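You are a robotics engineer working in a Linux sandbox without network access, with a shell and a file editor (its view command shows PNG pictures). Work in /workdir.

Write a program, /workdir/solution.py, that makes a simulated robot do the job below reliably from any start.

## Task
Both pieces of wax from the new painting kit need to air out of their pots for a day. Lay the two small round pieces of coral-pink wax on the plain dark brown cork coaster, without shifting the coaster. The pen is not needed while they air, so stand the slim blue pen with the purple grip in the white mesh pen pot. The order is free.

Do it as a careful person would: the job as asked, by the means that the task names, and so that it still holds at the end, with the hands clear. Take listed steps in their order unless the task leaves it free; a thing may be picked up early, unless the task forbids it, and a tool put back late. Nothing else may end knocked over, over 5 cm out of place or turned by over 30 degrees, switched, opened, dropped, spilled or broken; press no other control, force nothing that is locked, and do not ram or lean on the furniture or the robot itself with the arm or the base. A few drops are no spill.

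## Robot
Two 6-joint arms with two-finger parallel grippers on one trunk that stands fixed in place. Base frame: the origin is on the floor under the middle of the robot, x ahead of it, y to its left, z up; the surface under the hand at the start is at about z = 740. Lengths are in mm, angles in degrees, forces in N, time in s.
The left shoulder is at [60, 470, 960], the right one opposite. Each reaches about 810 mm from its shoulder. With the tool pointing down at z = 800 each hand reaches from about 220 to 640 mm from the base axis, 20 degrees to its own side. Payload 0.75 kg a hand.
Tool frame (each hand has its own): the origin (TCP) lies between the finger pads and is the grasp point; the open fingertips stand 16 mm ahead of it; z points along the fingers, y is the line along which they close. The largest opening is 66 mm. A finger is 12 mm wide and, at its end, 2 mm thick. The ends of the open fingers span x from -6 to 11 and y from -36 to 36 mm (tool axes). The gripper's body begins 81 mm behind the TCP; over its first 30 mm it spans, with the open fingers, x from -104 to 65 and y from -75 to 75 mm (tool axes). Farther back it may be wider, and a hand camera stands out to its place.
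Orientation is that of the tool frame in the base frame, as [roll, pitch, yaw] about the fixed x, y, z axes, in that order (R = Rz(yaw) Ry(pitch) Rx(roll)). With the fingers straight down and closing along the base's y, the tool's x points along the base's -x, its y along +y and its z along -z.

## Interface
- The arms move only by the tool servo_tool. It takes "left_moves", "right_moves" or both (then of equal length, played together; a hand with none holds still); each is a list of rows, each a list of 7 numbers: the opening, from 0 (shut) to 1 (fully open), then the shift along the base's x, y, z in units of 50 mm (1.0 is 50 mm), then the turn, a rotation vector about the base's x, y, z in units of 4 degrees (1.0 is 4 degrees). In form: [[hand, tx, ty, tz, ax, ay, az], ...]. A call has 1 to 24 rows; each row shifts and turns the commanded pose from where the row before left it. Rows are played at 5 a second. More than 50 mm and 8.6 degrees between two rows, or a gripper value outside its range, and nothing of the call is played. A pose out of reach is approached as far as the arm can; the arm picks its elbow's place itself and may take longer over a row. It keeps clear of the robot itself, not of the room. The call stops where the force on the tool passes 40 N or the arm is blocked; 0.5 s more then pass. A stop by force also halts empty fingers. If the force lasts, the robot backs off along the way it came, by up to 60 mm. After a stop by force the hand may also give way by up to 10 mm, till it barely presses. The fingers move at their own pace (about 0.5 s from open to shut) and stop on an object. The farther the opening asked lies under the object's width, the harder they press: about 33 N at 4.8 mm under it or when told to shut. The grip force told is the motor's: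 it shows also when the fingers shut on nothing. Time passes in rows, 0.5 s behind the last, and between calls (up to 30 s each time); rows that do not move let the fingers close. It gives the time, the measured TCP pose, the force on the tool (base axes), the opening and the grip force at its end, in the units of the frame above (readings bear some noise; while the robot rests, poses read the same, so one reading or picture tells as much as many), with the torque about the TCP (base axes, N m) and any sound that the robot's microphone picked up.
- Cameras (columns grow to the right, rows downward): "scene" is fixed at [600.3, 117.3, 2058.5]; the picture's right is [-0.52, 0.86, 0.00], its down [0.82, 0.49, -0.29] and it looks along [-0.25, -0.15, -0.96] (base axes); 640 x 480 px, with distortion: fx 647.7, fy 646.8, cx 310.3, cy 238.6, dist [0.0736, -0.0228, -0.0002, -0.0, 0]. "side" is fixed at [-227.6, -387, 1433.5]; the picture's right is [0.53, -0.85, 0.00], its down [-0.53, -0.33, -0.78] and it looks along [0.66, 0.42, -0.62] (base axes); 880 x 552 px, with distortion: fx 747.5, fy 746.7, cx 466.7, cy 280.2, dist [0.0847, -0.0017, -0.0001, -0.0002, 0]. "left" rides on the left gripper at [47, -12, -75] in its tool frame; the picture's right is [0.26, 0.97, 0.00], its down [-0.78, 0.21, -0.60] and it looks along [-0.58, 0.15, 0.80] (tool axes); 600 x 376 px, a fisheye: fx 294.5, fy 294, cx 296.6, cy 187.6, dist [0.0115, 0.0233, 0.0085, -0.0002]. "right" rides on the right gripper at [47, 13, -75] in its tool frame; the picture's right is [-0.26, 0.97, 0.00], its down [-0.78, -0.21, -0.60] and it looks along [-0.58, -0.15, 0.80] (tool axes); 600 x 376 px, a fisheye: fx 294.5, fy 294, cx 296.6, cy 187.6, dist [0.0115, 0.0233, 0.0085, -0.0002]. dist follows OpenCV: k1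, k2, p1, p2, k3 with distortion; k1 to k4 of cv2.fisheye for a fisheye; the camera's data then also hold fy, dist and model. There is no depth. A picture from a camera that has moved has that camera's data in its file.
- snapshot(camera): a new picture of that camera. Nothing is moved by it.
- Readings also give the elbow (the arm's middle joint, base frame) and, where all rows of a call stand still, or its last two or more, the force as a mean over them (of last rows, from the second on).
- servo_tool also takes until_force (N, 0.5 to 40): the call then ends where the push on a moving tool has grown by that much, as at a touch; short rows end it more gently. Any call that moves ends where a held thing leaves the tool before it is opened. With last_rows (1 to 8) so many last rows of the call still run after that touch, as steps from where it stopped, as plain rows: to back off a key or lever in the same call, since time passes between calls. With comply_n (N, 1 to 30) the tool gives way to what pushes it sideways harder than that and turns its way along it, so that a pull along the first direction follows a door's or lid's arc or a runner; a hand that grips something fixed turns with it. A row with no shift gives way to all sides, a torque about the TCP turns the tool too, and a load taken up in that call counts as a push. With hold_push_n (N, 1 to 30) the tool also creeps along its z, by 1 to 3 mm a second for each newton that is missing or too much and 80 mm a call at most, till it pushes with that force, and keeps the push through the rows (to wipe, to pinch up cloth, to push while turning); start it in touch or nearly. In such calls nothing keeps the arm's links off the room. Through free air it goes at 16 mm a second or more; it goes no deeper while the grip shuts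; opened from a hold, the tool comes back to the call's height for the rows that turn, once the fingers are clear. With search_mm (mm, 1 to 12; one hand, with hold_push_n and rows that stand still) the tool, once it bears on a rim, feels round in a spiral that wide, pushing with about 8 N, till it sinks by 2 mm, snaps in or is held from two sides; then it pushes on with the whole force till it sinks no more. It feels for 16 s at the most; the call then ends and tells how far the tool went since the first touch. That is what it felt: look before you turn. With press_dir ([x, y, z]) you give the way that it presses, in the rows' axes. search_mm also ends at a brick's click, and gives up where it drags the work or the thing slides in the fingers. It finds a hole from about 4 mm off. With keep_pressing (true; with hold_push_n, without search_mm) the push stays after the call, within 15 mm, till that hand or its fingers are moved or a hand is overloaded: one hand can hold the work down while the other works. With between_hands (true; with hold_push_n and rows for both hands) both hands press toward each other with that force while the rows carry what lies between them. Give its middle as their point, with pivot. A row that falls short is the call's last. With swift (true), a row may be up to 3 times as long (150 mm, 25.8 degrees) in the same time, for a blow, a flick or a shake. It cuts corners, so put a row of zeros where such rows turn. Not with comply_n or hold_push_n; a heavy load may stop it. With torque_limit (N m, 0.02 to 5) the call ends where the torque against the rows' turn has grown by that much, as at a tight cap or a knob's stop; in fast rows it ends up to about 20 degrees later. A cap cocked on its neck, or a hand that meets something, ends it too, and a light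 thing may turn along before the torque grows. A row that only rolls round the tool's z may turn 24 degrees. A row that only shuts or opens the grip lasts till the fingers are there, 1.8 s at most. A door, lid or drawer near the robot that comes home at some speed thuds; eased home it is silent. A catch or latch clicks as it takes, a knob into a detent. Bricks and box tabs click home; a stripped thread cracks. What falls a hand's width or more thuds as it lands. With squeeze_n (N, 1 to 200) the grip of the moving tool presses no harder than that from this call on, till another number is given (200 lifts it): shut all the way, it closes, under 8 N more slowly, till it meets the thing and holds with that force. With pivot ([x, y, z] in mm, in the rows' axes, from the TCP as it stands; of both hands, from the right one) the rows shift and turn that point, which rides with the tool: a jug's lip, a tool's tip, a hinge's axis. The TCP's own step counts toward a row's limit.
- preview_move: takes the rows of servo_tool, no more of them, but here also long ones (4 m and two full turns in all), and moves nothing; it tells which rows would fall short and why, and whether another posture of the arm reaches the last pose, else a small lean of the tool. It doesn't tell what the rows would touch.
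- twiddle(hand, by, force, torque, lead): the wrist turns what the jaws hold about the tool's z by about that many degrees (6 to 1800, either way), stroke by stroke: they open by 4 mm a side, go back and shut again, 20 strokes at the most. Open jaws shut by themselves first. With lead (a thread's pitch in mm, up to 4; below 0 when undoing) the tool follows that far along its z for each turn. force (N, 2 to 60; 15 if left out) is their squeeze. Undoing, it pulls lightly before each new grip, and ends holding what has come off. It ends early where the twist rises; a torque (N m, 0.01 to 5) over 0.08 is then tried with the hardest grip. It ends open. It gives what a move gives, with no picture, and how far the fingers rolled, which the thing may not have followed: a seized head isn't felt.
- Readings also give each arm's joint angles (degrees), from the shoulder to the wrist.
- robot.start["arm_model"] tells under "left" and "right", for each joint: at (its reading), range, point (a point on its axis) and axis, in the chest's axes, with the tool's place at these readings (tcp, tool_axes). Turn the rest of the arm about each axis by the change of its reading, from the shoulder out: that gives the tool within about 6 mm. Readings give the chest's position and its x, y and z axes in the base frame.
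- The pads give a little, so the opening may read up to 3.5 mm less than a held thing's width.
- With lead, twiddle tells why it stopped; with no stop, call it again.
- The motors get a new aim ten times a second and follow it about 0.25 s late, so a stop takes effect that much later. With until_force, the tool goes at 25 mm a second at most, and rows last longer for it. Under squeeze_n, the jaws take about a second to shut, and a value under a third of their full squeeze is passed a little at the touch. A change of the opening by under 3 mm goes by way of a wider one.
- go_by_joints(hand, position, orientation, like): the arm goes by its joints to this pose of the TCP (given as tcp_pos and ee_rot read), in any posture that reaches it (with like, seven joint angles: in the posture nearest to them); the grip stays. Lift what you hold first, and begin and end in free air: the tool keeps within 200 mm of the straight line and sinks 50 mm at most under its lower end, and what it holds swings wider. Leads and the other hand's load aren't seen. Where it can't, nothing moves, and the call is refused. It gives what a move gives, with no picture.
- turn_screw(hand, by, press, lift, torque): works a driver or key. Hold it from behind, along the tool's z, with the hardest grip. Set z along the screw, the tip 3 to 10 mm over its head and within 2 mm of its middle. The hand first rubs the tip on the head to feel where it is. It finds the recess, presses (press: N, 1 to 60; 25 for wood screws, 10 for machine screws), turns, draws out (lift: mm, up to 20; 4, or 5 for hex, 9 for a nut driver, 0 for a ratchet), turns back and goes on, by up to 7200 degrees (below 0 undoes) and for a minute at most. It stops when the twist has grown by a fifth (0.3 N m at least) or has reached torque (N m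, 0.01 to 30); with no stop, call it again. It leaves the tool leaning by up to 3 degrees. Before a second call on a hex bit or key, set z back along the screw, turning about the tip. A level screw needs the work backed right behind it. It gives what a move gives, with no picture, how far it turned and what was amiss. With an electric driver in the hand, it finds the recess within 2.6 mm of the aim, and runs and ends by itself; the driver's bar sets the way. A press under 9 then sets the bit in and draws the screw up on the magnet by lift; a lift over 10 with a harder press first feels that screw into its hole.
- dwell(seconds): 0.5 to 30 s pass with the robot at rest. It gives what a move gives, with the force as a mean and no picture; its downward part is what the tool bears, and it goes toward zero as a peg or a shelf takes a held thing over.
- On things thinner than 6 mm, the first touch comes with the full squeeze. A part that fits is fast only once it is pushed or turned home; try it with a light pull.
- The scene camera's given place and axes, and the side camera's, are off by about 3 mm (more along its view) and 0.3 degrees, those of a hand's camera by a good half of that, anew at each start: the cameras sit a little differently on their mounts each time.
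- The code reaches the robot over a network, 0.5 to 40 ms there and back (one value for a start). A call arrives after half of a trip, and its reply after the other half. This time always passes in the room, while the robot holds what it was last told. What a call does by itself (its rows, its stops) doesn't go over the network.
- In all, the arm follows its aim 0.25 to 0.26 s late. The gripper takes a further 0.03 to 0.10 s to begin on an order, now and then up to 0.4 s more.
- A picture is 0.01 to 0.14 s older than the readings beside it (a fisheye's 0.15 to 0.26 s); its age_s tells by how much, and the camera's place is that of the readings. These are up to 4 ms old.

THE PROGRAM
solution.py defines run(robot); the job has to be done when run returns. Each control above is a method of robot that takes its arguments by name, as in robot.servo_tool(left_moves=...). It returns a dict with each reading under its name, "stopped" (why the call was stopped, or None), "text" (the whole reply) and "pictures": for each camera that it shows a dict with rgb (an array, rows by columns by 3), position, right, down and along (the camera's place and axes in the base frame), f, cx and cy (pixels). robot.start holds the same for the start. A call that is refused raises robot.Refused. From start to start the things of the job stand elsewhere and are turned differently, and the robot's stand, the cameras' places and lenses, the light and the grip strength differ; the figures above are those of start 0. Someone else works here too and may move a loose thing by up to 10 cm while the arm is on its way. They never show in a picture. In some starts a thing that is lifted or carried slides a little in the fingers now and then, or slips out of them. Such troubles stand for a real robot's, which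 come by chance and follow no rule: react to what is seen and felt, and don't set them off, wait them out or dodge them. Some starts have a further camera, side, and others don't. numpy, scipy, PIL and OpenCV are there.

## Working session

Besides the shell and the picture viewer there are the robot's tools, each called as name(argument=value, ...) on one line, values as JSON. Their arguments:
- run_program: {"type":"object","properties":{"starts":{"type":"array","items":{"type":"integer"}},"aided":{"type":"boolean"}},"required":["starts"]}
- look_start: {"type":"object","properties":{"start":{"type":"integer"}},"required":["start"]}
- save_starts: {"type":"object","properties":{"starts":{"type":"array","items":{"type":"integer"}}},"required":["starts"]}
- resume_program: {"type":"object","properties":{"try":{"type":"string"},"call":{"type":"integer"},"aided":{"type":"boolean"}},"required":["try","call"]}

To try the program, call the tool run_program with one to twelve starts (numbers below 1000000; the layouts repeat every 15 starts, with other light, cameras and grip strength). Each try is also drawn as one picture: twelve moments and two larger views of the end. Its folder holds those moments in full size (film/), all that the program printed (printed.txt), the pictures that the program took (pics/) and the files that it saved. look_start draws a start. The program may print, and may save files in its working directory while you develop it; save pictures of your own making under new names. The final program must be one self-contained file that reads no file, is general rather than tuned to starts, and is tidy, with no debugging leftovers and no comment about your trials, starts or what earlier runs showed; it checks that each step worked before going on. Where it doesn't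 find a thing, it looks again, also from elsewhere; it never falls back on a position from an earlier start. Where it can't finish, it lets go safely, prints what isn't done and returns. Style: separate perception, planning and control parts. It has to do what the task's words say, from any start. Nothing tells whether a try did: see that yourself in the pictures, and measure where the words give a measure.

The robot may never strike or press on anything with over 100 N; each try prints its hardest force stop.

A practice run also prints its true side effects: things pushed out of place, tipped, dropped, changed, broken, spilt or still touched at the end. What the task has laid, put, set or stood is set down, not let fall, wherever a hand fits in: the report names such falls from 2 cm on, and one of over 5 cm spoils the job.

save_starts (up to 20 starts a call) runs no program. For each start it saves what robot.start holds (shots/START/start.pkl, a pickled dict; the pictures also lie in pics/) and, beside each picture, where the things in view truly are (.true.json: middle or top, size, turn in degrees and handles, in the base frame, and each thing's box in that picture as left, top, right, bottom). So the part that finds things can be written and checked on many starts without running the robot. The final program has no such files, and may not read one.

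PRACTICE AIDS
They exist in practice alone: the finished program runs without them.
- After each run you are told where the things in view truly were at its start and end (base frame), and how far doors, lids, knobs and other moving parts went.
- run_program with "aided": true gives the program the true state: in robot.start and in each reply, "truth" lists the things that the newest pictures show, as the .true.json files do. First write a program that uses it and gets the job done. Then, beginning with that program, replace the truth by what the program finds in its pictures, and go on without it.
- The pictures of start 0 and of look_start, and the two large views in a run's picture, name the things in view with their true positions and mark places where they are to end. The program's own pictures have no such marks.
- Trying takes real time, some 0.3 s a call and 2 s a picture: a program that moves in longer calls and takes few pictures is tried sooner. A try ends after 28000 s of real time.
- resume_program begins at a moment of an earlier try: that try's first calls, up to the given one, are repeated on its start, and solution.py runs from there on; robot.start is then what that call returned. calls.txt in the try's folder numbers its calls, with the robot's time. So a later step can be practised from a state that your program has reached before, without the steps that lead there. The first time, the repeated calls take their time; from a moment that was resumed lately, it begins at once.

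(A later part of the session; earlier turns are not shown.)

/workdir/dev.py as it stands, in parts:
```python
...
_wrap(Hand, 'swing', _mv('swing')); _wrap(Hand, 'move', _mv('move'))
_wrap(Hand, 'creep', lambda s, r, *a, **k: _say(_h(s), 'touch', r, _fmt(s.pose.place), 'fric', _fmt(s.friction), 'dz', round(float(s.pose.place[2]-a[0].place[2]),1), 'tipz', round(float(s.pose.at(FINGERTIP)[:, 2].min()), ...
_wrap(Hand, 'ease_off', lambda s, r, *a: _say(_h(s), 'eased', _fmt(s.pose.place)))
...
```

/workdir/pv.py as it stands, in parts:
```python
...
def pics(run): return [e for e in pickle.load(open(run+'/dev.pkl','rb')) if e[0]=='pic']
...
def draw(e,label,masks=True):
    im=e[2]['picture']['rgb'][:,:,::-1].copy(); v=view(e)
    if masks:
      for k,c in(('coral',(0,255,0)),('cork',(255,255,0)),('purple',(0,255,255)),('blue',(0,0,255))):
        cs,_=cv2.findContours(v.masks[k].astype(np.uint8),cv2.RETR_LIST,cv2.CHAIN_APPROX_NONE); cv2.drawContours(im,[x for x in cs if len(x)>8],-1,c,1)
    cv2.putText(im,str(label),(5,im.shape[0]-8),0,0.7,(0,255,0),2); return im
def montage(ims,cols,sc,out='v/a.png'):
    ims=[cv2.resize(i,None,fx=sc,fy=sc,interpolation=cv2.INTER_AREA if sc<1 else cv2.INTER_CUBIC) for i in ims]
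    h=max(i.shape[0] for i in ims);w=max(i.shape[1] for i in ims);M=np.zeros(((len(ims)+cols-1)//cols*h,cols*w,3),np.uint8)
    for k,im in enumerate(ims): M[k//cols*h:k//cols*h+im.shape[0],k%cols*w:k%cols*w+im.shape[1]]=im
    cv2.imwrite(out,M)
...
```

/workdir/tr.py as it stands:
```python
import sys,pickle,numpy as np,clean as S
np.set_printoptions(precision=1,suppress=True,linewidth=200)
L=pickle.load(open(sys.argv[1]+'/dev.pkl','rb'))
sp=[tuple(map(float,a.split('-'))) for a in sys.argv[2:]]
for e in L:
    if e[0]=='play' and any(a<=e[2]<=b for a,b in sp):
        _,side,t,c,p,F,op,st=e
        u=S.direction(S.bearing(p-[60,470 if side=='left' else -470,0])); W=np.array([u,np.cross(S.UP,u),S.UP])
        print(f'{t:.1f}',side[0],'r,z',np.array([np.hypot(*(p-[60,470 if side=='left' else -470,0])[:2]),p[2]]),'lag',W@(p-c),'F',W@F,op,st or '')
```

```bash
cd /workdir && cat > lg.sh <<'E'
#!/bin/sh
# lg.sh run [pattern]: compact log with picture numbers folded in
awk '/^   pic/{p="#"$2" "; next} {print p $0; p=""}' runs/$1/dev.txt | grep -E "${2:-.}" | sed 's/ cal \[.*//; s/ op [0-9.]*$//' | cut -c1-150
E
chmod +x lg.sh; ./lg.sh 006_start1 'TAKE|survey|creep|eased|closed|SETB|opened|held|sight|calib'
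```

```text
#0 survey wax[325.9,112.,740.]q0.90 wax[342.9,-83.6,740.]q0.88 coaster[423.,99.4,740.]q0.92 pen[277.4,-194.2,740.]q0.72 pot[574.,-233.5,740.]q0.55 -16
TAKE wax left lean 16.0 yaw -93 [0.,0.,0.] cost 6.2
8 l opened 46.0 [302.2,471.2,1001.9]
#1 13 l calib [-9.1,7.3,5.5,-0.7,0.9,-5.3] ['wax', 'pen']
#2 15 l sight wax [-0.9,0.4,1.1] 0.0 0.99 tool [5.1,-1.4,122.9]
#3 16 l sight wax [-2.1,1.8,1.1] 0.0 0.99 tool [7.6,-3.9,63.4]
#4 17 l sight wax None
33 l eased [339.4,-82.8,764.4]
#5 33 l sight wax None
36 l opened 45.7 [339.7,-82.5,763.9]
close SETBACK the fingers shut to 0 mm
#6 survey wax[325.6,112.3,740.]q0.92 wax[268.,-52.4,740.]q0.88 coaster[423.,99.5,740.]q0.92 pen[277.4,-194.2,740.]q0.72 pot[574.,-233.5,740.]q0.55 -16
TAKE wax left lean 8.0 yaw -68 [0.,0.,0.] cost 8.3
46 l opened 45.7 [299.2,467.7,999.9]
#7 49 l calib [-7.3,0.5,3.6,0.5,1.9,0.1] ['wax', 'wax', 'coaster']
#8 51 l sight wax [-1.3,-0.6,-1.1] 0.0 0.97 tool [7.7,0.6,124.8]
#9 52 l sight wax [-0.9,-0.6,0.] 0.0 0.99 tool [5.9,-2.8,65.4]
#10 53 l sight wax [-0.8,-0.3,0.7] 0.0 0.94 tool [2.3,0.8,35.7]
65 l eased [328.5,110.4,762.9]
#11 65 l sight wax [-0.4,0.2,1.6] 0.0 0.85 tool [6.,-2.5,19.9]
66 l closed 24.7 13.3 [328.7,110.3,762.7]
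#12 69 l sight coaster [0.5,0.6,0.6] 0.0 0.76 tool [5.1,16.2,83.5]
#13 70 l sight coaster [-0.2,0.8,-0.5] 0.0 0.68 tool [2.9,14.2,64.6]
#14 71 l sight coaster [-0.7,0.7,0.5] 0.0 0.82 tool [3.8,13.4,51.5]
79 l opened 35.7 [405.3,98.2,766.3]
#15 survey wax[403.4,103.3,745.]q0.95 wax[268.1,-52.5,740.]q0.88 coaster[420.8,101.5,740.]q0.87 pen[277.4,-194.3,740.]q0.72 pot[574.,-233.5,740.]q0.55
TAKE wax left lean 8.0 yaw -128 [0.,0.,0.] cost 2.5
86 l opened 45.7 [299.5,470.5,997.3]
#16 91 l calib [-6.4,3.,3.2,0.7,1.8,1.] ['wax', 'pen']
#17 93 l sight wax [-1.2,-0.3,-1.9] -0.0 0.97 tool [-0.1,0.5,119.6]
#18 94 l sight wax [-1.1,-0.4,-0.7] -0.0 0.98 tool [4.1,0.1,65.3]
#19 95 l sight wax [-0.7,-0.3,-0.3] -0.0 0.99 tool [5.5,0.4,38.2]
106 l eased [267.5,-54.8,762.7]
#20 106 l sight wax [-0.4,-0.5,1.3] -0.0 1.0 tool [4.,-1.3,20.4]
108 l closed 24.6 13.1 [267.8,-54.8,762.2]
#21 114 l sight coaster [2.5,2.3,1.4] -0.0 0.55 tool [11.2,-1.,60.1]
#22 115 l sight coaster [2.,0.9,1.3] -0.0 0.5 tool [22.1,-3.,58.9]
#23 116 l sight coaster [1.4,0.9,0.5] -0.0 0.48 tool [25.,-3.2,48.]
124 l opened 35.6 [441.7,99.7,767.2]
#24 survey wax[403.4,103.4,745.]q0.95 wax[440.7,99.4,745.]q0.90 coaster[421.2,101.4,740.]q0.71 pen[277.4,-194.2,740.]q0.72 pot[574.,-233.5,740.]q0.55 
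TAKE pen right lean -30.0 yaw 14 [-25.,0.,0.] cost 13.1
132 r opened 36.0 [300.9,-471.7,1003.4]
#25 134 r calib [-0.7,-2.9,2.6,-0.9,0.5,0.1] ['pen']
#26 136 r sight pen [-0.4,-0.,-1.7] 0.9 0.92 tool [-31.2,0.1,124.7]
#27 138 r sight pen [0.1,0.1,0.3] 1.0 0.92 tool [-4.8,0.1,70.7]
#28 139 r sight pen [0.1,0.4,1.] 0.8 0.84 tool [6.2,3.3,42.4]
150 r eased [308.,-185.1,757.9]
#29 150 r sight pen [-0.1,0.,1.3] 1.0 0.66 tool [19.8,-1.4,29.9]
151 r closed 12.1 21.2 [308.6,-184.5,757.1]
#30 held pen ['[1.3,0.5,1.7]', '[4.1,1.3,0.]']
156 r sight pot [-1.8,0.1,6.5] 0.0 0.62 tool [9.3,50.8,212.9]
173 r opened 24.1 [580.6,-233.7,851.4]
#31 survey wax[403.4,103.3,745.]q0.98 wax[440.6,99.3,745.]q0.93 coaster[421.3,101.5,740.]q0.70 pen[640.3,-253.4,740.]q0.49 pot[574.,-233.5,740.]q0.52 
```

```bash
cd /workdir && sed -i "s/_say(_h(s), 'touch', r/_say(_h(s), 'creep', r/" dev.py; ./lg.sh 006_start1 'touch' ; python3 tr.py runs/006_start1 70-82 | cut -c1-90; python3 - <<'E'
import pv,numpy as np,cv2
P=pv.pics('runs/006_start1')
ims=[pv.draw(P[k],k) for k in (14,30,23)]
for k in (0,15,31):
    im=P[k][2]['picture']['rgb'][:,:,::-1]; ims.append(cv2.resize(im[190:480,40:503],(600,376)))
pv.montage(ims,3,0.8)
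E
```

```text
22 l touch True [340.6,-82.4,763.3] fric [4.5,4.3,4.8] dz 2.9 tipz 745.9 F [0.3,0.9,9.6]
58 l touch True [327.2,110.1,762.] fric [6.6,5.3,6.7] dz 2.5 tipz 745.2 F [-2.7,5.,10.3]
78 l touch False [405.2,98.1,766.8] fric [5.2,5.3,6.2] dz -0.2 tipz 750.0 F [-4.2,5.6,4.7]
99 l touch True [267.8,-54.5,761.9] fric [5.2,4.3,4.2] dz 3.4 tipz 745.1 F [1.3,-0.5,9.2]
123 l touch False [441.8,99.6,767.5] fric [4.3,4.,4.7] dz 0.3 tipz 750.7 F [-1.5,1.6,5.2]
145 r touch True [307.9,-185.8,757.1] fric [6.,5.8,6.1] dz -1.2 tipz 741.8 F [-2.2,-2.8,10.5]
164 r touch False [592.,-239.7,931.7] fric [6.1,7.4,3.3] dz 1.3 tipz 915.0 F [-9.1,-7.,0.3]
171 r touch False [580.3,-233.6,851.] fric [3.3,6.,5.6] dz 0.6 tipz 834.3 F [3.1,1.4,6.2]
70.8 l r,z [515.  788.8] lag [-2.   1.4  6.1] F [-3.2 -0.6  5.3] 24.7 
71.8 l r,z [518.9 776.8] lag [-0.1  2.2  8. ] F [ 3.5 -0.   6.2] 24.7 
72.5 l r,z [517.2 775. ] lag [-1.3  2.2  7.7] F [2.3 1.2 5. ] 24.7 
73.3 l r,z [515.6 772.8] lag [-2.3  2.1  7. ] F [1.9 0.2 5.1] 24.7 
74.0 l r,z [515.1 771.6] lag [-2.3  1.5  7.3] F [-2.2 -0.8  5.3] 24.7 
74.7 l r,z [512.8 768. ] lag [-4.   1.2  5.2] F [-13.    0.3   3.6] 24.7 
75.4 l r,z [512.9 767.8] lag [-3.4  1.1  6.5] F [-6.6 -0.8  4.8] 24.7 
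76.2 l r,z [512.4 766.5] lag [-3.2  1.4  6.7] F [-4.6  0.4  6.4] 24.7 
76.9 l r,z [513.4 765.8] lag [-1.7  1.1  7.5] F [ 2.1 -0.3  5.6] 24.7 
77.6 l r,z [511.8 763.7] lag [-2.7  1.2  6.9] F [-7.   0.6  4.7] 24.7 
78.7 l r,z [511.8 763.2] lag [-2.7  1.3  6.4] F [4.1 0.8 5.8] 35.7 
80.8 l r,z [509.1 946. ] lag [ -3.    0.9 -17.9] F [ 0.7  0.2 -9.1] 35.7 
```

View /workdir/v/a.png

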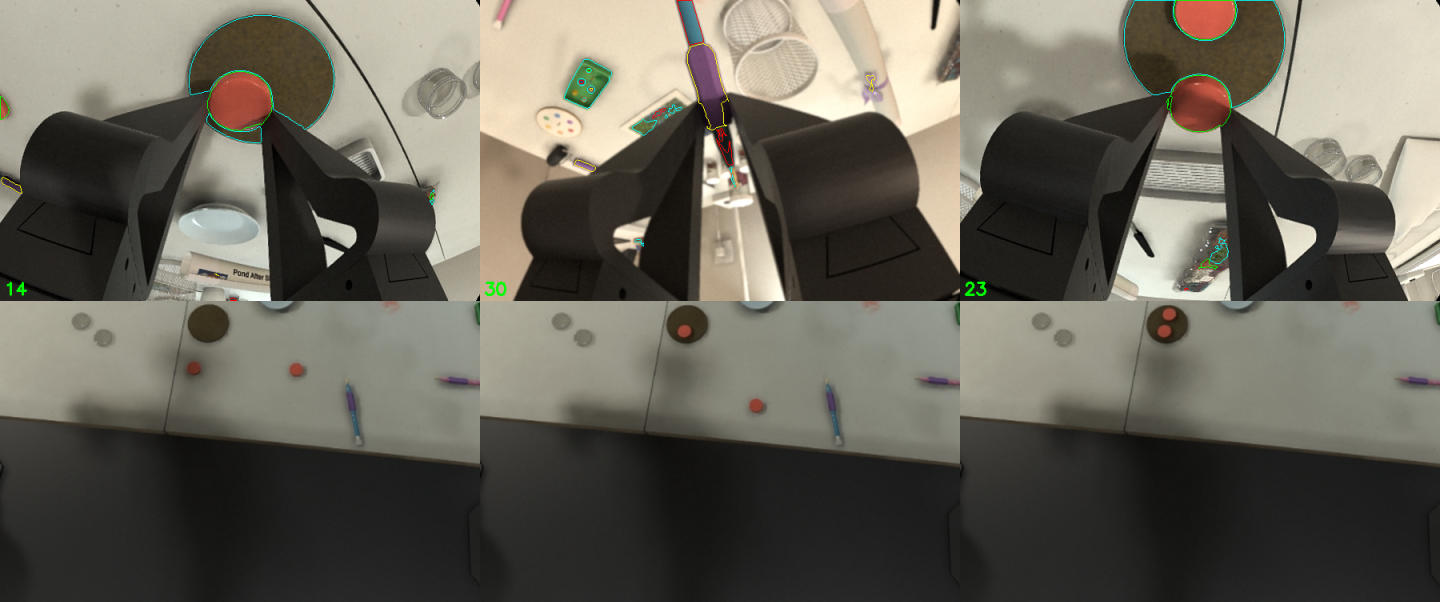

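```bash
cd /workdir && ls && wc -l src/* && cat src/0_head.py && cat build.sh lg.sh ed.py
```

```text
build.sh
clean.py
col.py
dev.py
dump.py
ed.py
grid.py
gt.pkl
gt.py
lg.sh
lib0.py
lib1.py
mont.py
pics
potv.py
pv.py
reg.py
runs
shots
solution.py
src
start0
tperc.py
tplan.py
tr.py
v
   89 src/0_head.py
  458 src/1_perception.py
  282 src/2_planning.py
  150 src/3_control.py
  163 src/4_job.py
 1142 total
"""Lay two pieces of wax on a cork coaster and stand a blue pen in a mesh pot.

The overhead camera maps the table. Each hand then closes in on its target with
its own camera and finds the last millimetres of height by a light touch. The
table is mapped anew after every step, so whatever was moved, lost or misplaced
simply comes up as a step again.

Lengths are in mm and angles in degrees, in the robot's base frame.
"""

import itertools
from dataclasses import dataclass, replace
from typing import NamedTuple

import cv2
import numpy as np
from scipy.optimize import least_squares
from scipy.spatial.transform import Rotation

TABLE_Z = 740.0
WORK_AREA = ((190.0, 780.0), (-520.0, 520.0))
UP = np.array([0.0, 0.0, 1.0])

WAX_COUNT, WAX_RADIUS, WAX_HEIGHT = 2, 13.0, 7.0
COASTER_RADIUS, COASTER_HEIGHT = 41.0, 5.0
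POT_RADIUS, POT_HEIGHT, POT_FLOOR = 40.0, 98.0, 4.0
# Stations along the pen, from its metal tip (-) to its white back end (+).
PEN_TIP, PEN_BACK = -57.0, 68.0
PEN_AXIS_HEIGHT, PEN_SLOPE = 6.0, -0.033

# In the tool frame: the corners of a fingertip, and where the tips pinch a thing that lay on the table.
FINGERTIP = np.array([[-3.0, 0.0, 16.0], [7.0, 0.0, 16.0]])
PINCH = np.array([1.0, 0.0, 11.0])
FULL_OPENING = 66.0


class Setback(Exception):
    """A step did not go as planned; the table has to be looked at again."""


class Pose(NamedTuple):
    place: np.ndarray
    axes: np.ndarray

    def at(self, points):
        return self.place + np.asarray(points) @ self.axes.T

    def local(self, points):
        return (np.asarray(points) - self.place) @ self.axes

    def moved(self, shift, rotation=np.zeros(3)):
        return Pose(self.place + shift, turn_matrix(rotation) @ self.axes)

    def way_to(self, other):
        """The shift and the rotation vector that lead to another pose."""
        return other.place - self.place, turn_vector(other.axes @ self.axes.T)

    def inside(self, frame):
        return Pose(frame.local(self.place), frame.axes.T @ self.axes)

    def riding_on(self, frame):
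        return Pose(frame.at(self.place), frame.axes @ self.axes)


def turn(axis, degrees):
    return Rotation.from_euler(axis, degrees, degrees=True).as_matrix()


def turn_vector(matrix):
    return Rotation.from_matrix(matrix).as_rotvec(degrees=True)


def turn_matrix(vector):
    return Rotation.from_rotvec(vector, degrees=True).as_matrix()


def direction(degrees):
    return turn("z", degrees)[:, 0]


def bearing(vector):
    return float(np.degrees(np.arctan2(vector[1], vector[0])))


def apart(a, b):
    """Distance between points as seen from above."""
    return np.linalg.norm(np.asarray(a)[..., :2] - np.asarray(b)[..., :2], axis=-1)


#!/bin/sh
cd /workdir; cat src/[0-9]*.py > solution.py; cp solution.py clean.py
[ "$1" = dev ] && cat dev.py >> solution.py
python3 -c "import solution"
#!/bin/sh
# lg.sh run [pattern]: compact log with picture numbers folded in
awk '/^   pic/{p="#"$2" "; next} {print p $0; p=""}' runs/$1/dev.txt | grep -E "${2:-.}" | sed 's/ cal \[.*//; s/ op [0-9.]*$//' | cut -c1-150
def sub(f,*pairs):
    p=open(f).read()
    for a,b in pairs:
        assert a in p,(f,a)
        p=p.replace(a,b)
    open(f,'w').write(p)
```

```bash
cd /workdir && cat src/1_perception.py
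```

```text
# ============================================================== perception


def upright_rings(radius, heights, count=36):
    angles = np.linspace(0, 2 * np.pi, count, endpoint=False)
    return np.array([[radius * np.cos(a), radius * np.sin(a), z] for z in heights for a in angles])


def pen_part(profile):
    """Surface points of a part of the lying pen, from its (station, radius) profile."""
    angles = np.linspace(0, 2 * np.pi, 12, endpoint=False)
    return np.array([[s, r * np.cos(a), PEN_AXIS_HEIGHT + PEN_SLOPE * s + r * np.sin(a)]
                     for s, r in profile for a in angles])


# A shape names, for each colour, its convex parts; its origin lies on what it rests on.
SHAPES = {
    "wax": {"coral": [upright_rings(WAX_RADIUS, (0.5, WAX_HEIGHT - 0.5))]},
    "coaster": {"cork": [upright_rings(COASTER_RADIUS, (0.0, COASTER_HEIGHT))]},
    "pen": {"purple": [pen_part([(-32, 5.0), (-29, 6.7), (1, 6.7), (4, 5.0)])],
            "blue": [pen_part([(-48, 1.5), (-32, 4.2)]), pen_part([(4, 4.2), (52, 4.2)])]},
}
PEN_GRIP_STATION = -14.0


@dataclass(eq=False)
class Sighting:
    """A thing's origin and heading, how well the picture bears it out, and how far off it may be."""
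    kind: str
    place: np.ndarray
    heading: float = 0.0
    quality: float = 1.0
    doubt: float = 0.0

    @property
    def pose(self):
        return Pose(self.place, turn("z", self.heading))


def grown(mask, pixels):
    kernel = cv2.getStructuringElement(cv2.MORPH_ELLIPSE, (2 * pixels + 1,) * 2)
    return cv2.dilate(mask.astype(np.uint8), kernel) > 0


class View:
    """One picture: its camera geometry, and its colours relative to the table's."""

    def __init__(self, picture):
        self.position = np.array(picture["position"], float)
        axes = np.column_stack([picture["right"], picture["down"], picture["along"]])
        self.axes = Rotation.from_matrix(axes).as_matrix()
        self.focal = np.array([picture["f"], picture.get("fy", picture["f"])], float)
        self.centre = np.array([picture["cx"], picture["cy"]], float)
        self.dist = np.array(picture.get("dist", np.zeros(5)), float)
        self.on_hand = picture.get("model") == "fisheye"
        self.height_doubt = 15.0 if self.on_hand else 3.0

        logs = np.log(cv2.GaussianBlur(picture["rgb"].astype(np.float32), (0, 0), 0.8) + 4)
        red, blue, light = logs[..., 0] - logs[..., 1], logs[..., 2] - logs[..., 1], logs.mean(2)
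        table = light >= np.percentile(light, 70)
        self.red, self.blue, self.light = (c - np.median(c[table]) for c in (red, blue, light))
        red, blue, light = self.red, self.blue, self.light
        self.masks = {
            "coral": (red > 0.38) & (blue < 0.05) & (light > -2.0),
            "cork": (blue < -0.2) & (red < 0.33) & (light < -0.6) & (light > -2.3),
            "purple": (blue > 0.27) & (red > 0.02) & (blue > red) & (light > -2.0),
            "blue": (red < -0.2) & (blue > 0.03) & (light > -2.0),
        }
        coloured = np.any(list(self.masks.values()), axis=0)
        dark = ((light < -1.35) & ~grown(coloured, 1)).astype(np.uint8)
        self.robot = cv2.morphologyEx(dark, cv2.MORPH_OPEN, np.ones((5, 5))) > 0
        self.hidden = grown(self.robot, 4)
        self.hidden[[0, 1, -2, -1], :] = self.hidden[:, [0, 1, -2, -1]] = True

    def correct(self, read, true):
        """Move the camera along with its hand, from the pose read to the true one."""
        self.position, self.axes = Pose(self.position, self.axes).inside(read).riding_on(true)

    def project(self, points):
        x, y, z = np.moveaxis((np.asarray(points, float) - self.position) @ self.axes, -1, 0)
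        off_axis = np.hypot(x, y) + 1e-9
        if self.on_hand:
            radius, terms = np.arctan2(off_axis, z), self.dist[:4]
        else:
            radius, terms = np.minimum(off_axis / np.maximum(z, 1e-6), 1.3), self.dist[[0, 1, 4]]
        scale = radius * np.polyval([*terms[::-1], 1.0], radius ** 2) / off_axis
        return np.stack([x * scale, y * scale], axis=-1) * self.focal + self.centre

    def on_plane(self, pixel, z):
        """Where a pixel's ray meets a level plane; None if it hardly points down."""
        undistort = cv2.fisheye.undistortPoints if self.on_hand else cv2.undistortPoints
        flat = ((np.asarray(pixel, float) - self.centre) / self.focal).reshape(1, 1, 2)
        ray = self.axes @ np.append(undistort(flat, np.eye(3), self.dist), 1.0)
        if ray[2] > -0.2 * np.linalg.norm(ray):
            return None
        return self.position + ray * (z - self.position[2]) / ray[2]

    def pixels_per_mm(self, point):
        return self.focal[0] / np.linalg.norm(point - self.position)

    def plan(self, layers, xs, ys, z):
        """Layers of the picture laid onto a level grid, and which cells are in sight."""
        grid = np.stack(np.broadcast_arrays(xs[:, None], ys[None, :], z), axis=-1)
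        pixels = self.project(grid).astype(np.float32)
        laid = [cv2.remap(layer.astype(np.float32), pixels, None, cv2.INTER_LINEAR)
                for layer in (*layers, ~self.hidden)]
        return laid[:-1], laid[-1] > 0.99


def blobs(view, colour):
    """(middle pixel, mask) of each patch of a colour."""
    count, labels, stats, middles = cv2.connectedComponentsWithStats(view.masks[colour].astype(np.uint8))
    return [(middles[k], labels == k) for k in range(1, count) if stats[k, cv2.CC_STAT_AREA] >= 12]


def outline(mask, ignored):
    contours, _ = cv2.findContours(mask.astype(np.uint8), cv2.RETR_EXTERNAL, cv2.CHAIN_APPROX_NONE)
    pixels = np.concatenate([np.zeros((0, 1, 2), int), *contours])[:, 0]
    return pixels[~ignored[pixels[:, 1], pixels[:, 0]]].astype(float)


def convex_hull(pixels):
    return pixels[cv2.convexHull(pixels.astype(np.float32), returnPoints=False).ravel()]


def outside_by(pixels, corners):
    """Signed distance of pixels from the convex hull of corners."""
    hull = convex_hull(corners)
    edges = np.roll(hull, -1, axis=0) - hull
    normals = edges[:, ::-1] * [1, -1] / (np.linalg.norm(edges, axis=1, keepdims=True) + 1e-9)
    return (pixels @ normals.T - (hull * normals).sum(1)).max(1)


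def round_outline(mask, ignored):
    """The outline of a convex thing, without the bites that glare or things in front take out of it."""
    pixels = outline(mask, ignored)
    return pixels[outside_by(pixels, np.argwhere(mask)[:, ::-1]) > -1.5]


def fit_shape(view, shape, outlines, placing, guess, doubt):
    """Fit a shape's silhouette to the outlines seen, which are given by colour.

    placing(values, points) puts the shape's points into the base frame; guess and
    doubt are the prior on its values. Returns the values, the share of the outlines
    that fits, and the share of the silhouette that they bear out.
    """
    total = sum(len(pixels) for pixels in outlines.values())
    samples = {colour: pixels[::1 + total // 160] for colour, pixels in outlines.items() if len(pixels)}
    prior, spread = np.append(guess, -0.5), np.append(doubt, 0.3)

    def gaps(values):
        return np.concatenate([
            np.min([outside_by(pixels, view.project(placing(values, part))) for part in shape[colour]], axis=0)
            for colour, pixels in samples.items()]) - values[-1]

    def misfit(steps, scale):
        gap = gaps(prior + steps)
        return np.append(np.sign(gap) * scale * np.sqrt(np.log1p((gap / scale) ** 2)) / 1.5, steps / spread)

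    steps = np.zeros(len(prior))
    for scale in (8.0, 1.5):
        steps = least_squares(misfit, steps, args=(scale,), max_nfev=25, xtol=1e-4, ftol=1e-4).x
    values = prior + steps
    girth = sum(cv2.arcLength(convex_hull(view.project(placing(values, part))).astype(np.float32), True)
                for parts in shape.values() for part in parts)
    fitting = np.mean(np.abs(gaps(values)) < 0.9 + 0.003 * girth)
    return values[:-1], fitting, fitting * total / (0.9 * girth)


def lying(values, points):
    """Placing by x, y, z and heading."""
    cos, sin = np.cos(np.radians(values[3])), np.sin(np.radians(values[3]))
    return points @ np.array([[cos, sin, 0], [-sin, cos, 0], [0, 0, 1]]) + values[:3]


def fit_lying(view, kind, outlines, place, heading=0.0):
    """A sighting of a thing lying near a place, or None if the outlines don't bear it out."""
    if sum(len(pixels) for pixels in outlines.values()) < 10:
        return None
    doubt = [100.0, 100.0, view.height_doubt, 30.0 if kind == "pen" else 0.01]
    values, fitting, borne_out = fit_shape(view, SHAPES[kind], outlines, lying,
                                           [*place[:2], TABLE_Z, heading], doubt)
    if fitting < 0.65 or borne_out < 0.3 or abs(values[2] - TABLE_Z) > 3 * view.height_doubt:
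        return None
    return Sighting(kind, values[:3], values[3], fitting * min(borne_out, 1.0))


def in_work_area(place):
    return place is not None and all(low < v < high for v, (low, high) in zip(place, WORK_AREA))


def sized_like(view, mask, place, area, least=0.12, most=2.5):
    return least < mask.sum() / (area * view.pixels_per_mm(place) ** 2) < most


def split_touching(mask):
    """One mask for each round lobe of a patch."""
    depth = cv2.distanceTransform(mask.astype(np.uint8), cv2.DIST_L2, 5)
    count, cores = cv2.connectedComponents((depth > 0.8 * depth.max()).astype(np.uint8))
    if count != 3:
        return [mask]
    first, second = (cv2.distanceTransform((cores != k).astype(np.uint8), cv2.DIST_L2, 5) for k in (1, 2))
    return [mask & (first <= second), mask & (first > second)]


def find_waxes(view):
    """Evenly coral discs of the right size on a plain ground."""
    plain = view.masks["cork"] | (np.hypot(view.red, view.blue) < 0.25)
    speckle = np.hypot(*np.gradient(view.light))
    found = []
    for middle, patch in blobs(view, "coral"):
        place = view.on_plane(middle, TABLE_Z + WAX_HEIGHT / 2)
        if not in_work_area(place) or not sized_like(view, patch, place, np.pi * WAX_RADIUS ** 2, most=4.0):
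            continue
        around = grown(patch, 6) & ~grown(patch, 3) & ~view.hidden
        off_colour = np.percentile(view.red[patch], 75) < 0.58 or np.median(view.blue[patch]) < -0.4
        beads = np.median(view.light[patch]) < -0.9 and np.percentile(speckle[patch], 30) > 0.025
        if off_colour or beads or plain[around].sum() < 0.6 * around.sum():
            continue
        for lobe in split_touching(patch):
            place = view.on_plane(np.argwhere(lobe).mean(0)[::-1], TABLE_Z + WAX_HEIGHT / 2)
            edge = round_outline(lobe, view.hidden | grown(patch & ~lobe, 2))
            if place is not None:
                found.append(fit_lying(view, "wax", {"coral": edge}, place))
    return sorted(filter(None, found), key=lambda wax: -wax.quality)


def find_coasters(view):
    """Dark brown discs of the right size, which fingers and wax may cut into several patches."""
    ignored = view.hidden | grown(view.masks["coral"], 3)
    area = np.pi * COASTER_RADIUS ** 2
    patches = [(view.on_plane(middle, TABLE_Z + COASTER_HEIGHT), patch) for middle, patch in blobs(view, "cork")]
    patches = [(place, patch) for place, patch in patches
               if in_work_area(place) and sized_like(view, patch, place, area, least=0.03)]
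    found = []
    for place, patch in patches:
        if sized_like(view, patch, place, area):
            whole = np.any([other for at, other in patches if apart(at, place) < 1.6 * COASTER_RADIUS], axis=0)
            found.append(fit_lying(view, "coaster", {"cork": round_outline(whole, ignored)}, place))
    return sorted(filter(None, found), key=lambda coaster: -coaster.quality)


def pen_outlines(view, grip, blue):
    return {"purple": outline(grip, view.hidden), "blue": outline(blue, view.hidden | grown(grip, 4))}


def find_pens(view):
    """Lying pens whose purple grip has a blue barrel next to it."""
    blue_patches = blobs(view, "blue")
    found = []
    for middle, grip in blobs(view, "purple"):
        place = view.on_plane(middle, TABLE_Z + PEN_AXIS_HEIGHT)
        if not in_work_area(place) or not sized_like(view, grip, place, 36 * 13):
            continue
        next_to = grown(grip, 5)
        touching = [(pixel, patch) for pixel, patch in blue_patches if (patch & next_to).any()]
        if not touching:
            continue
        blue = np.any([patch for _, patch in touching], axis=0)
        barrel = view.on_plane(max(touching, key=lambda blob: blob[1].sum())[0], place[2])
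        if barrel is None:
            continue
        outlines, fits = pen_outlines(view, grip, blue), []
        for heading in (bearing(barrel - place), bearing(place - barrel)):
            origin = place - PEN_GRIP_STATION * direction(heading)
            fits.append(fit_lying(view, "pen", outlines, origin, heading))
        found.append(max(filter(None, fits), key=lambda pen: pen.quality, default=None))
    return sorted(filter(None, found), key=lambda pen: -pen.quality)


def ring_scores(view, xs, ys, z, radius):
    """For each grid cell: how well the edges on a level circle round it follow that circle."""
    cell = xs[1] - xs[0]
    (light,), seen = view.plan([view.light], xs, ys, z)
    seen &= ~view.plan([grown(np.any(list(view.masks.values()), axis=0), 3)], xs, ys, z)[0][0].astype(bool)
    along_x, along_y = np.gradient(cv2.GaussianBlur(light, (0, 0), 0.8 / cell), float(cell))
    energy = cv2.GaussianBlur(along_x ** 2 + along_y ** 2, (0, 0), 1.5 / cell) + 0.015 ** 2
    offsets = np.arange(-int(48 / cell), int(48 / cell) + 1) * cell
    dx, dy = np.meshgrid(offsets, offsets, indexing="ij")
    ring = np.exp(-0.5 * ((np.hypot(dx, dy) - radius) / 1.8) ** 2)
    ring, twice = ring / ring.sum(), 2 * np.arctan2(dy, dx)

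    def summed(layer, kernel):
        return cv2.filter2D((layer * seen).astype(np.float32), -1, kernel, borderType=cv2.BORDER_CONSTANT)

    score = (summed((along_x ** 2 - along_y ** 2) / energy, ring * np.cos(twice))
             + summed(2 * along_x * along_y / energy, ring * np.sin(twice)))
    return score / np.maximum(summed(1.0, ring), 0.7)


def find_pots(view, near=None):
    """The pot, by its rim and its foot ring together, over a floor that is white."""
    area = WORK_AREA if near is None else [(v - 170, v + 170) for v in near[:2]]
    xs, ys = (np.arange(low, high, 1.5) for low, high in area)
    best = Sighting("pot", None, quality=0.0)
    for z in TABLE_Z + (np.arange(-20.0, 21.0, 4.0) if view.on_hand else np.zeros(1)):
        rim = ring_scores(view, xs, ys, z + POT_HEIGHT - 2, POT_RADIUS - 1)
        foot = ring_scores(view, xs, ys, z + 8, POT_RADIUS - 1.5)
        layers, seen = view.plan([view.blue - view.red, view.light], xs, ys, z + POT_FLOOR)
        share = cv2.blur(seen.astype(np.float32), (31, 31)) + 1e-3
        bluish, light = (cv2.blur(np.clip(layer, -1, 0.2) * seen, (31, 31)) / share for layer in layers)
        score = np.sqrt(np.maximum(rim, 0) * np.maximum(foot, 0)) * ((bluish < 0.11) & (light > -0.85))
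        i, j = np.unravel_index(score.argmax(), score.shape)
        if score[i, j] > best.quality:
            best = Sighting("pot", np.array([xs[i], ys[j], z]), quality=float(score[i, j]))
    return [best] if best.quality > 0.3 else []


def find_near(view, expected, within):
    """The thing of the expected kind that is seen nearest to the expected place, or None."""
    finders = {"wax": find_waxes, "coaster": find_coasters, "pen": find_pens,
               "pot": lambda seen: find_pots(seen, expected.place)}
    near = [thing for thing in finders[expected.kind](view) if apart(thing.place, expected.place) < within]
    return min(near, key=lambda thing: apart(thing.place, expected.place), default=None)


def silhouette(view, points):
    mask = np.zeros(view.hidden.shape, np.uint8)
    cv2.fillConvexPoly(mask, np.round(convex_hull(view.project(points))).astype(np.int32), 1)
    return mask > 0


def pen_stands_in(view, pot):
    """Whether the pen's two colours show within the pot's outline."""
    inside = silhouette(view, pot.place + upright_rings(POT_RADIUS + 10, (0.0, POT_HEIGHT + 15)))
    purple = inside & (view.blue > 0.15) & (view.red > 0.0) & (view.blue > view.red)
    blue = inside & (view.red < -0.12) & (view.blue > 0.03)
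    areas = np.array([purple.sum(), blue.sum()]) / view.pixels_per_mm(pot.place) ** 2
    return areas.sum() > 80 and areas.min() > 15


def find_held_pen(view, tool, held):
    """The pen's pose in the tool frame, sought near the one it was gripped in; None if it is not there."""
    def slipped(values):
        rotation = turn_matrix([values[3], values[4], 0.0])
        return Pose(PINCH + values[:3] + rotation @ (held.place - PINCH), rotation @ held.axes)

    def placing(values, points):
        return tool.at(slipped(values).at(points))

    parts = [part for parts in SHAPES["pen"].values() for part in parts]
    near = grown(silhouette(view, placing(np.zeros(5), np.concatenate(parts))), 25)
    grip, blue = (cv2.morphologyEx((view.masks[colour] & near).astype(np.uint8), cv2.MORPH_OPEN, np.ones((5, 5))) > 0
                  for colour in ("purple", "blue"))
    if grip.sum() + blue.sum() < 300:
        return None
    values, fitting, _ = fit_shape(view, SHAPES["pen"], pen_outlines(view, grip, blue), placing,
                                   np.zeros(5), [4.0, 2.0, 4.0, 3.0, 8.0])
    return slipped(values) if fitting > 0.6 else None


class Calibration:
    """How a hand truly lies against its readings: a shift and a rotation that ride on the arm's waist."""

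    DOUBT = np.array([10.0, 10.0, 7.0, 3.0, 3.0, 3.0])

    def __init__(self, waist_of):
        self.waist_of, self.error, self.pairs = waist_of, np.zeros(6), []

    def shifted(self, pose, error):
        waist = turn("z", self.waist_of(pose))
        return pose.moved(waist @ error[:3], waist @ error[3:])

    def true(self, read):
        return self.shifted(read, self.error)

    def read(self, true):
        return self.shifted(true, -self.error)

    def refine(self, read, view, matches):
        """Take in pairs of (mapped thing, the hand's sighting of it) from one corrected view."""
        pose = self.true(read)
        self.pairs += [(read, pose.local(view.position), pose.local(seen.place), mapped) for mapped, seen in matches]
        self.error = least_squares(self.misfit, self.error, loss="soft_l1", f_scale=1.5).x

    def misfit(self, error):
        terms = [error / self.DOUBT]
        for read, eye, seen, mapped in self.pairs:
            gap = self.shifted(read, error).local(mapped.place) - seen
            distance = np.linalg.norm(seen - eye)
            ray = (seen - eye) / distance
            along = gap @ ray
            terms += [(gap - along * ray) / (mapped.doubt + 1.0 + 0.008 * distance),
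                      [along / (1.0 + 0.03 * distance)]]
        return np.concatenate(terms)


class Table:
    """Where the things of the job are, and which parts of the table are not bare."""

    CELL = 2.0
    XS, YS = np.arange(*WORK_AREA[0], CELL), np.arange(*WORK_AREA[1], CELL)
    GRID = np.stack(np.meshgrid(XS, YS, indexing="ij"), axis=-1)

    def __init__(self, overhead):
        self.waxes, self.coaster, self.pot, self.pen, self.pen_in_pot = [], None, None, None, False
        (light, red, blue), seen = overhead.plan([overhead.light, overhead.red, overhead.blue],
                                                 self.XS, self.YS, TABLE_Z + 4)
        edges = np.hypot(*np.gradient(light, self.CELL)) > 0.03
        self.clutter = edges | (np.hypot(red, blue) > 0.2) | (light < -0.7) | ~seen
        self.add(overhead, doubt=1.0)

    def add(self, view, doubt):
        """Fill in from a view whatever is still missing."""
        def mapped(things):
            return [replace(thing, place=np.append(thing.place[:2], TABLE_Z), doubt=doubt)
                    for thing in things if thing.quality > 0.4]

        self.coaster = self.coaster or next(iter(mapped(find_coasters(view))), None)
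        self.pot = self.pot or next(iter(mapped(find_pots(view))), None)
        for wax in mapped(find_waxes(view)):
            if len(self.waxes) < WAX_COUNT and all(apart(wax.place, known.place) > 20 + doubt for known in self.waxes):
                self.waxes.append(wax)
                if self.from_coaster(wax) < COASTER_RADIUS:
                    wax.place[2] += COASTER_HEIGHT
        if not (self.pen or self.pen_in_pot):
            outside = (pen for pen in mapped(find_pens(view))
                       if not self.pot or apart(pen.place, self.pot.place) > POT_RADIUS)
            self.pen = next(outside, None)
            self.pen_in_pot = bool(not self.pen and self.pot and pen_stands_in(view, self.pot))

    def from_coaster(self, wax):
        return apart(wax.place, self.coaster.place) if self.coaster else np.inf

    def laid(self, wax):
        """Whether a piece of wax lies wholly on the coaster."""
        return bool(self.from_coaster(wax) < COASTER_RADIUS - WAX_RADIUS)

    @property
    def landmarks(self):
        return list(filter(None, [*self.waxes, self.coaster, self.pen]))

    @property
    def complete(self):
        return bool(len(self.waxes) == WAX_COUNT and self.coaster and self.pot and (self.pen or self.pen_in_pot))

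    def footprint(self, thing, margin=0.0):
        if thing.kind != "pen":
            return apart(self.GRID, thing.place) < margin + (WAX_RADIUS if thing.kind == "wax" else COASTER_RADIUS)
        along, across = np.moveaxis((self.GRID - thing.place[:2]) @ thing.pose.axes[:2, :2], -1, 0)
        return np.hypot(along - np.clip(along, PEN_TIP, PEN_BACK), across) < margin + 7.0

    def room(self, without):
        """A function that tells how far points are from anything on the table but the given things."""
        taken = self.clutter.copy()
        for thing in without:
            taken &= ~self.footprint(thing, 8.0)
        for thing in self.landmarks:
            if thing not in without:
                taken |= self.footprint(thing)
        distances = self.CELL * cv2.distanceTransform((~taken).astype(np.uint8), cv2.DIST_L2, 5)

        def distance(points):
            cells = np.round((np.asarray(points)[..., :2] - self.GRID[0, 0]) / self.CELL).astype(int)
            return distances[tuple(np.moveaxis(np.clip(cells, 0, np.array(taken.shape) - 1), -1, 0))]
        return distance
```

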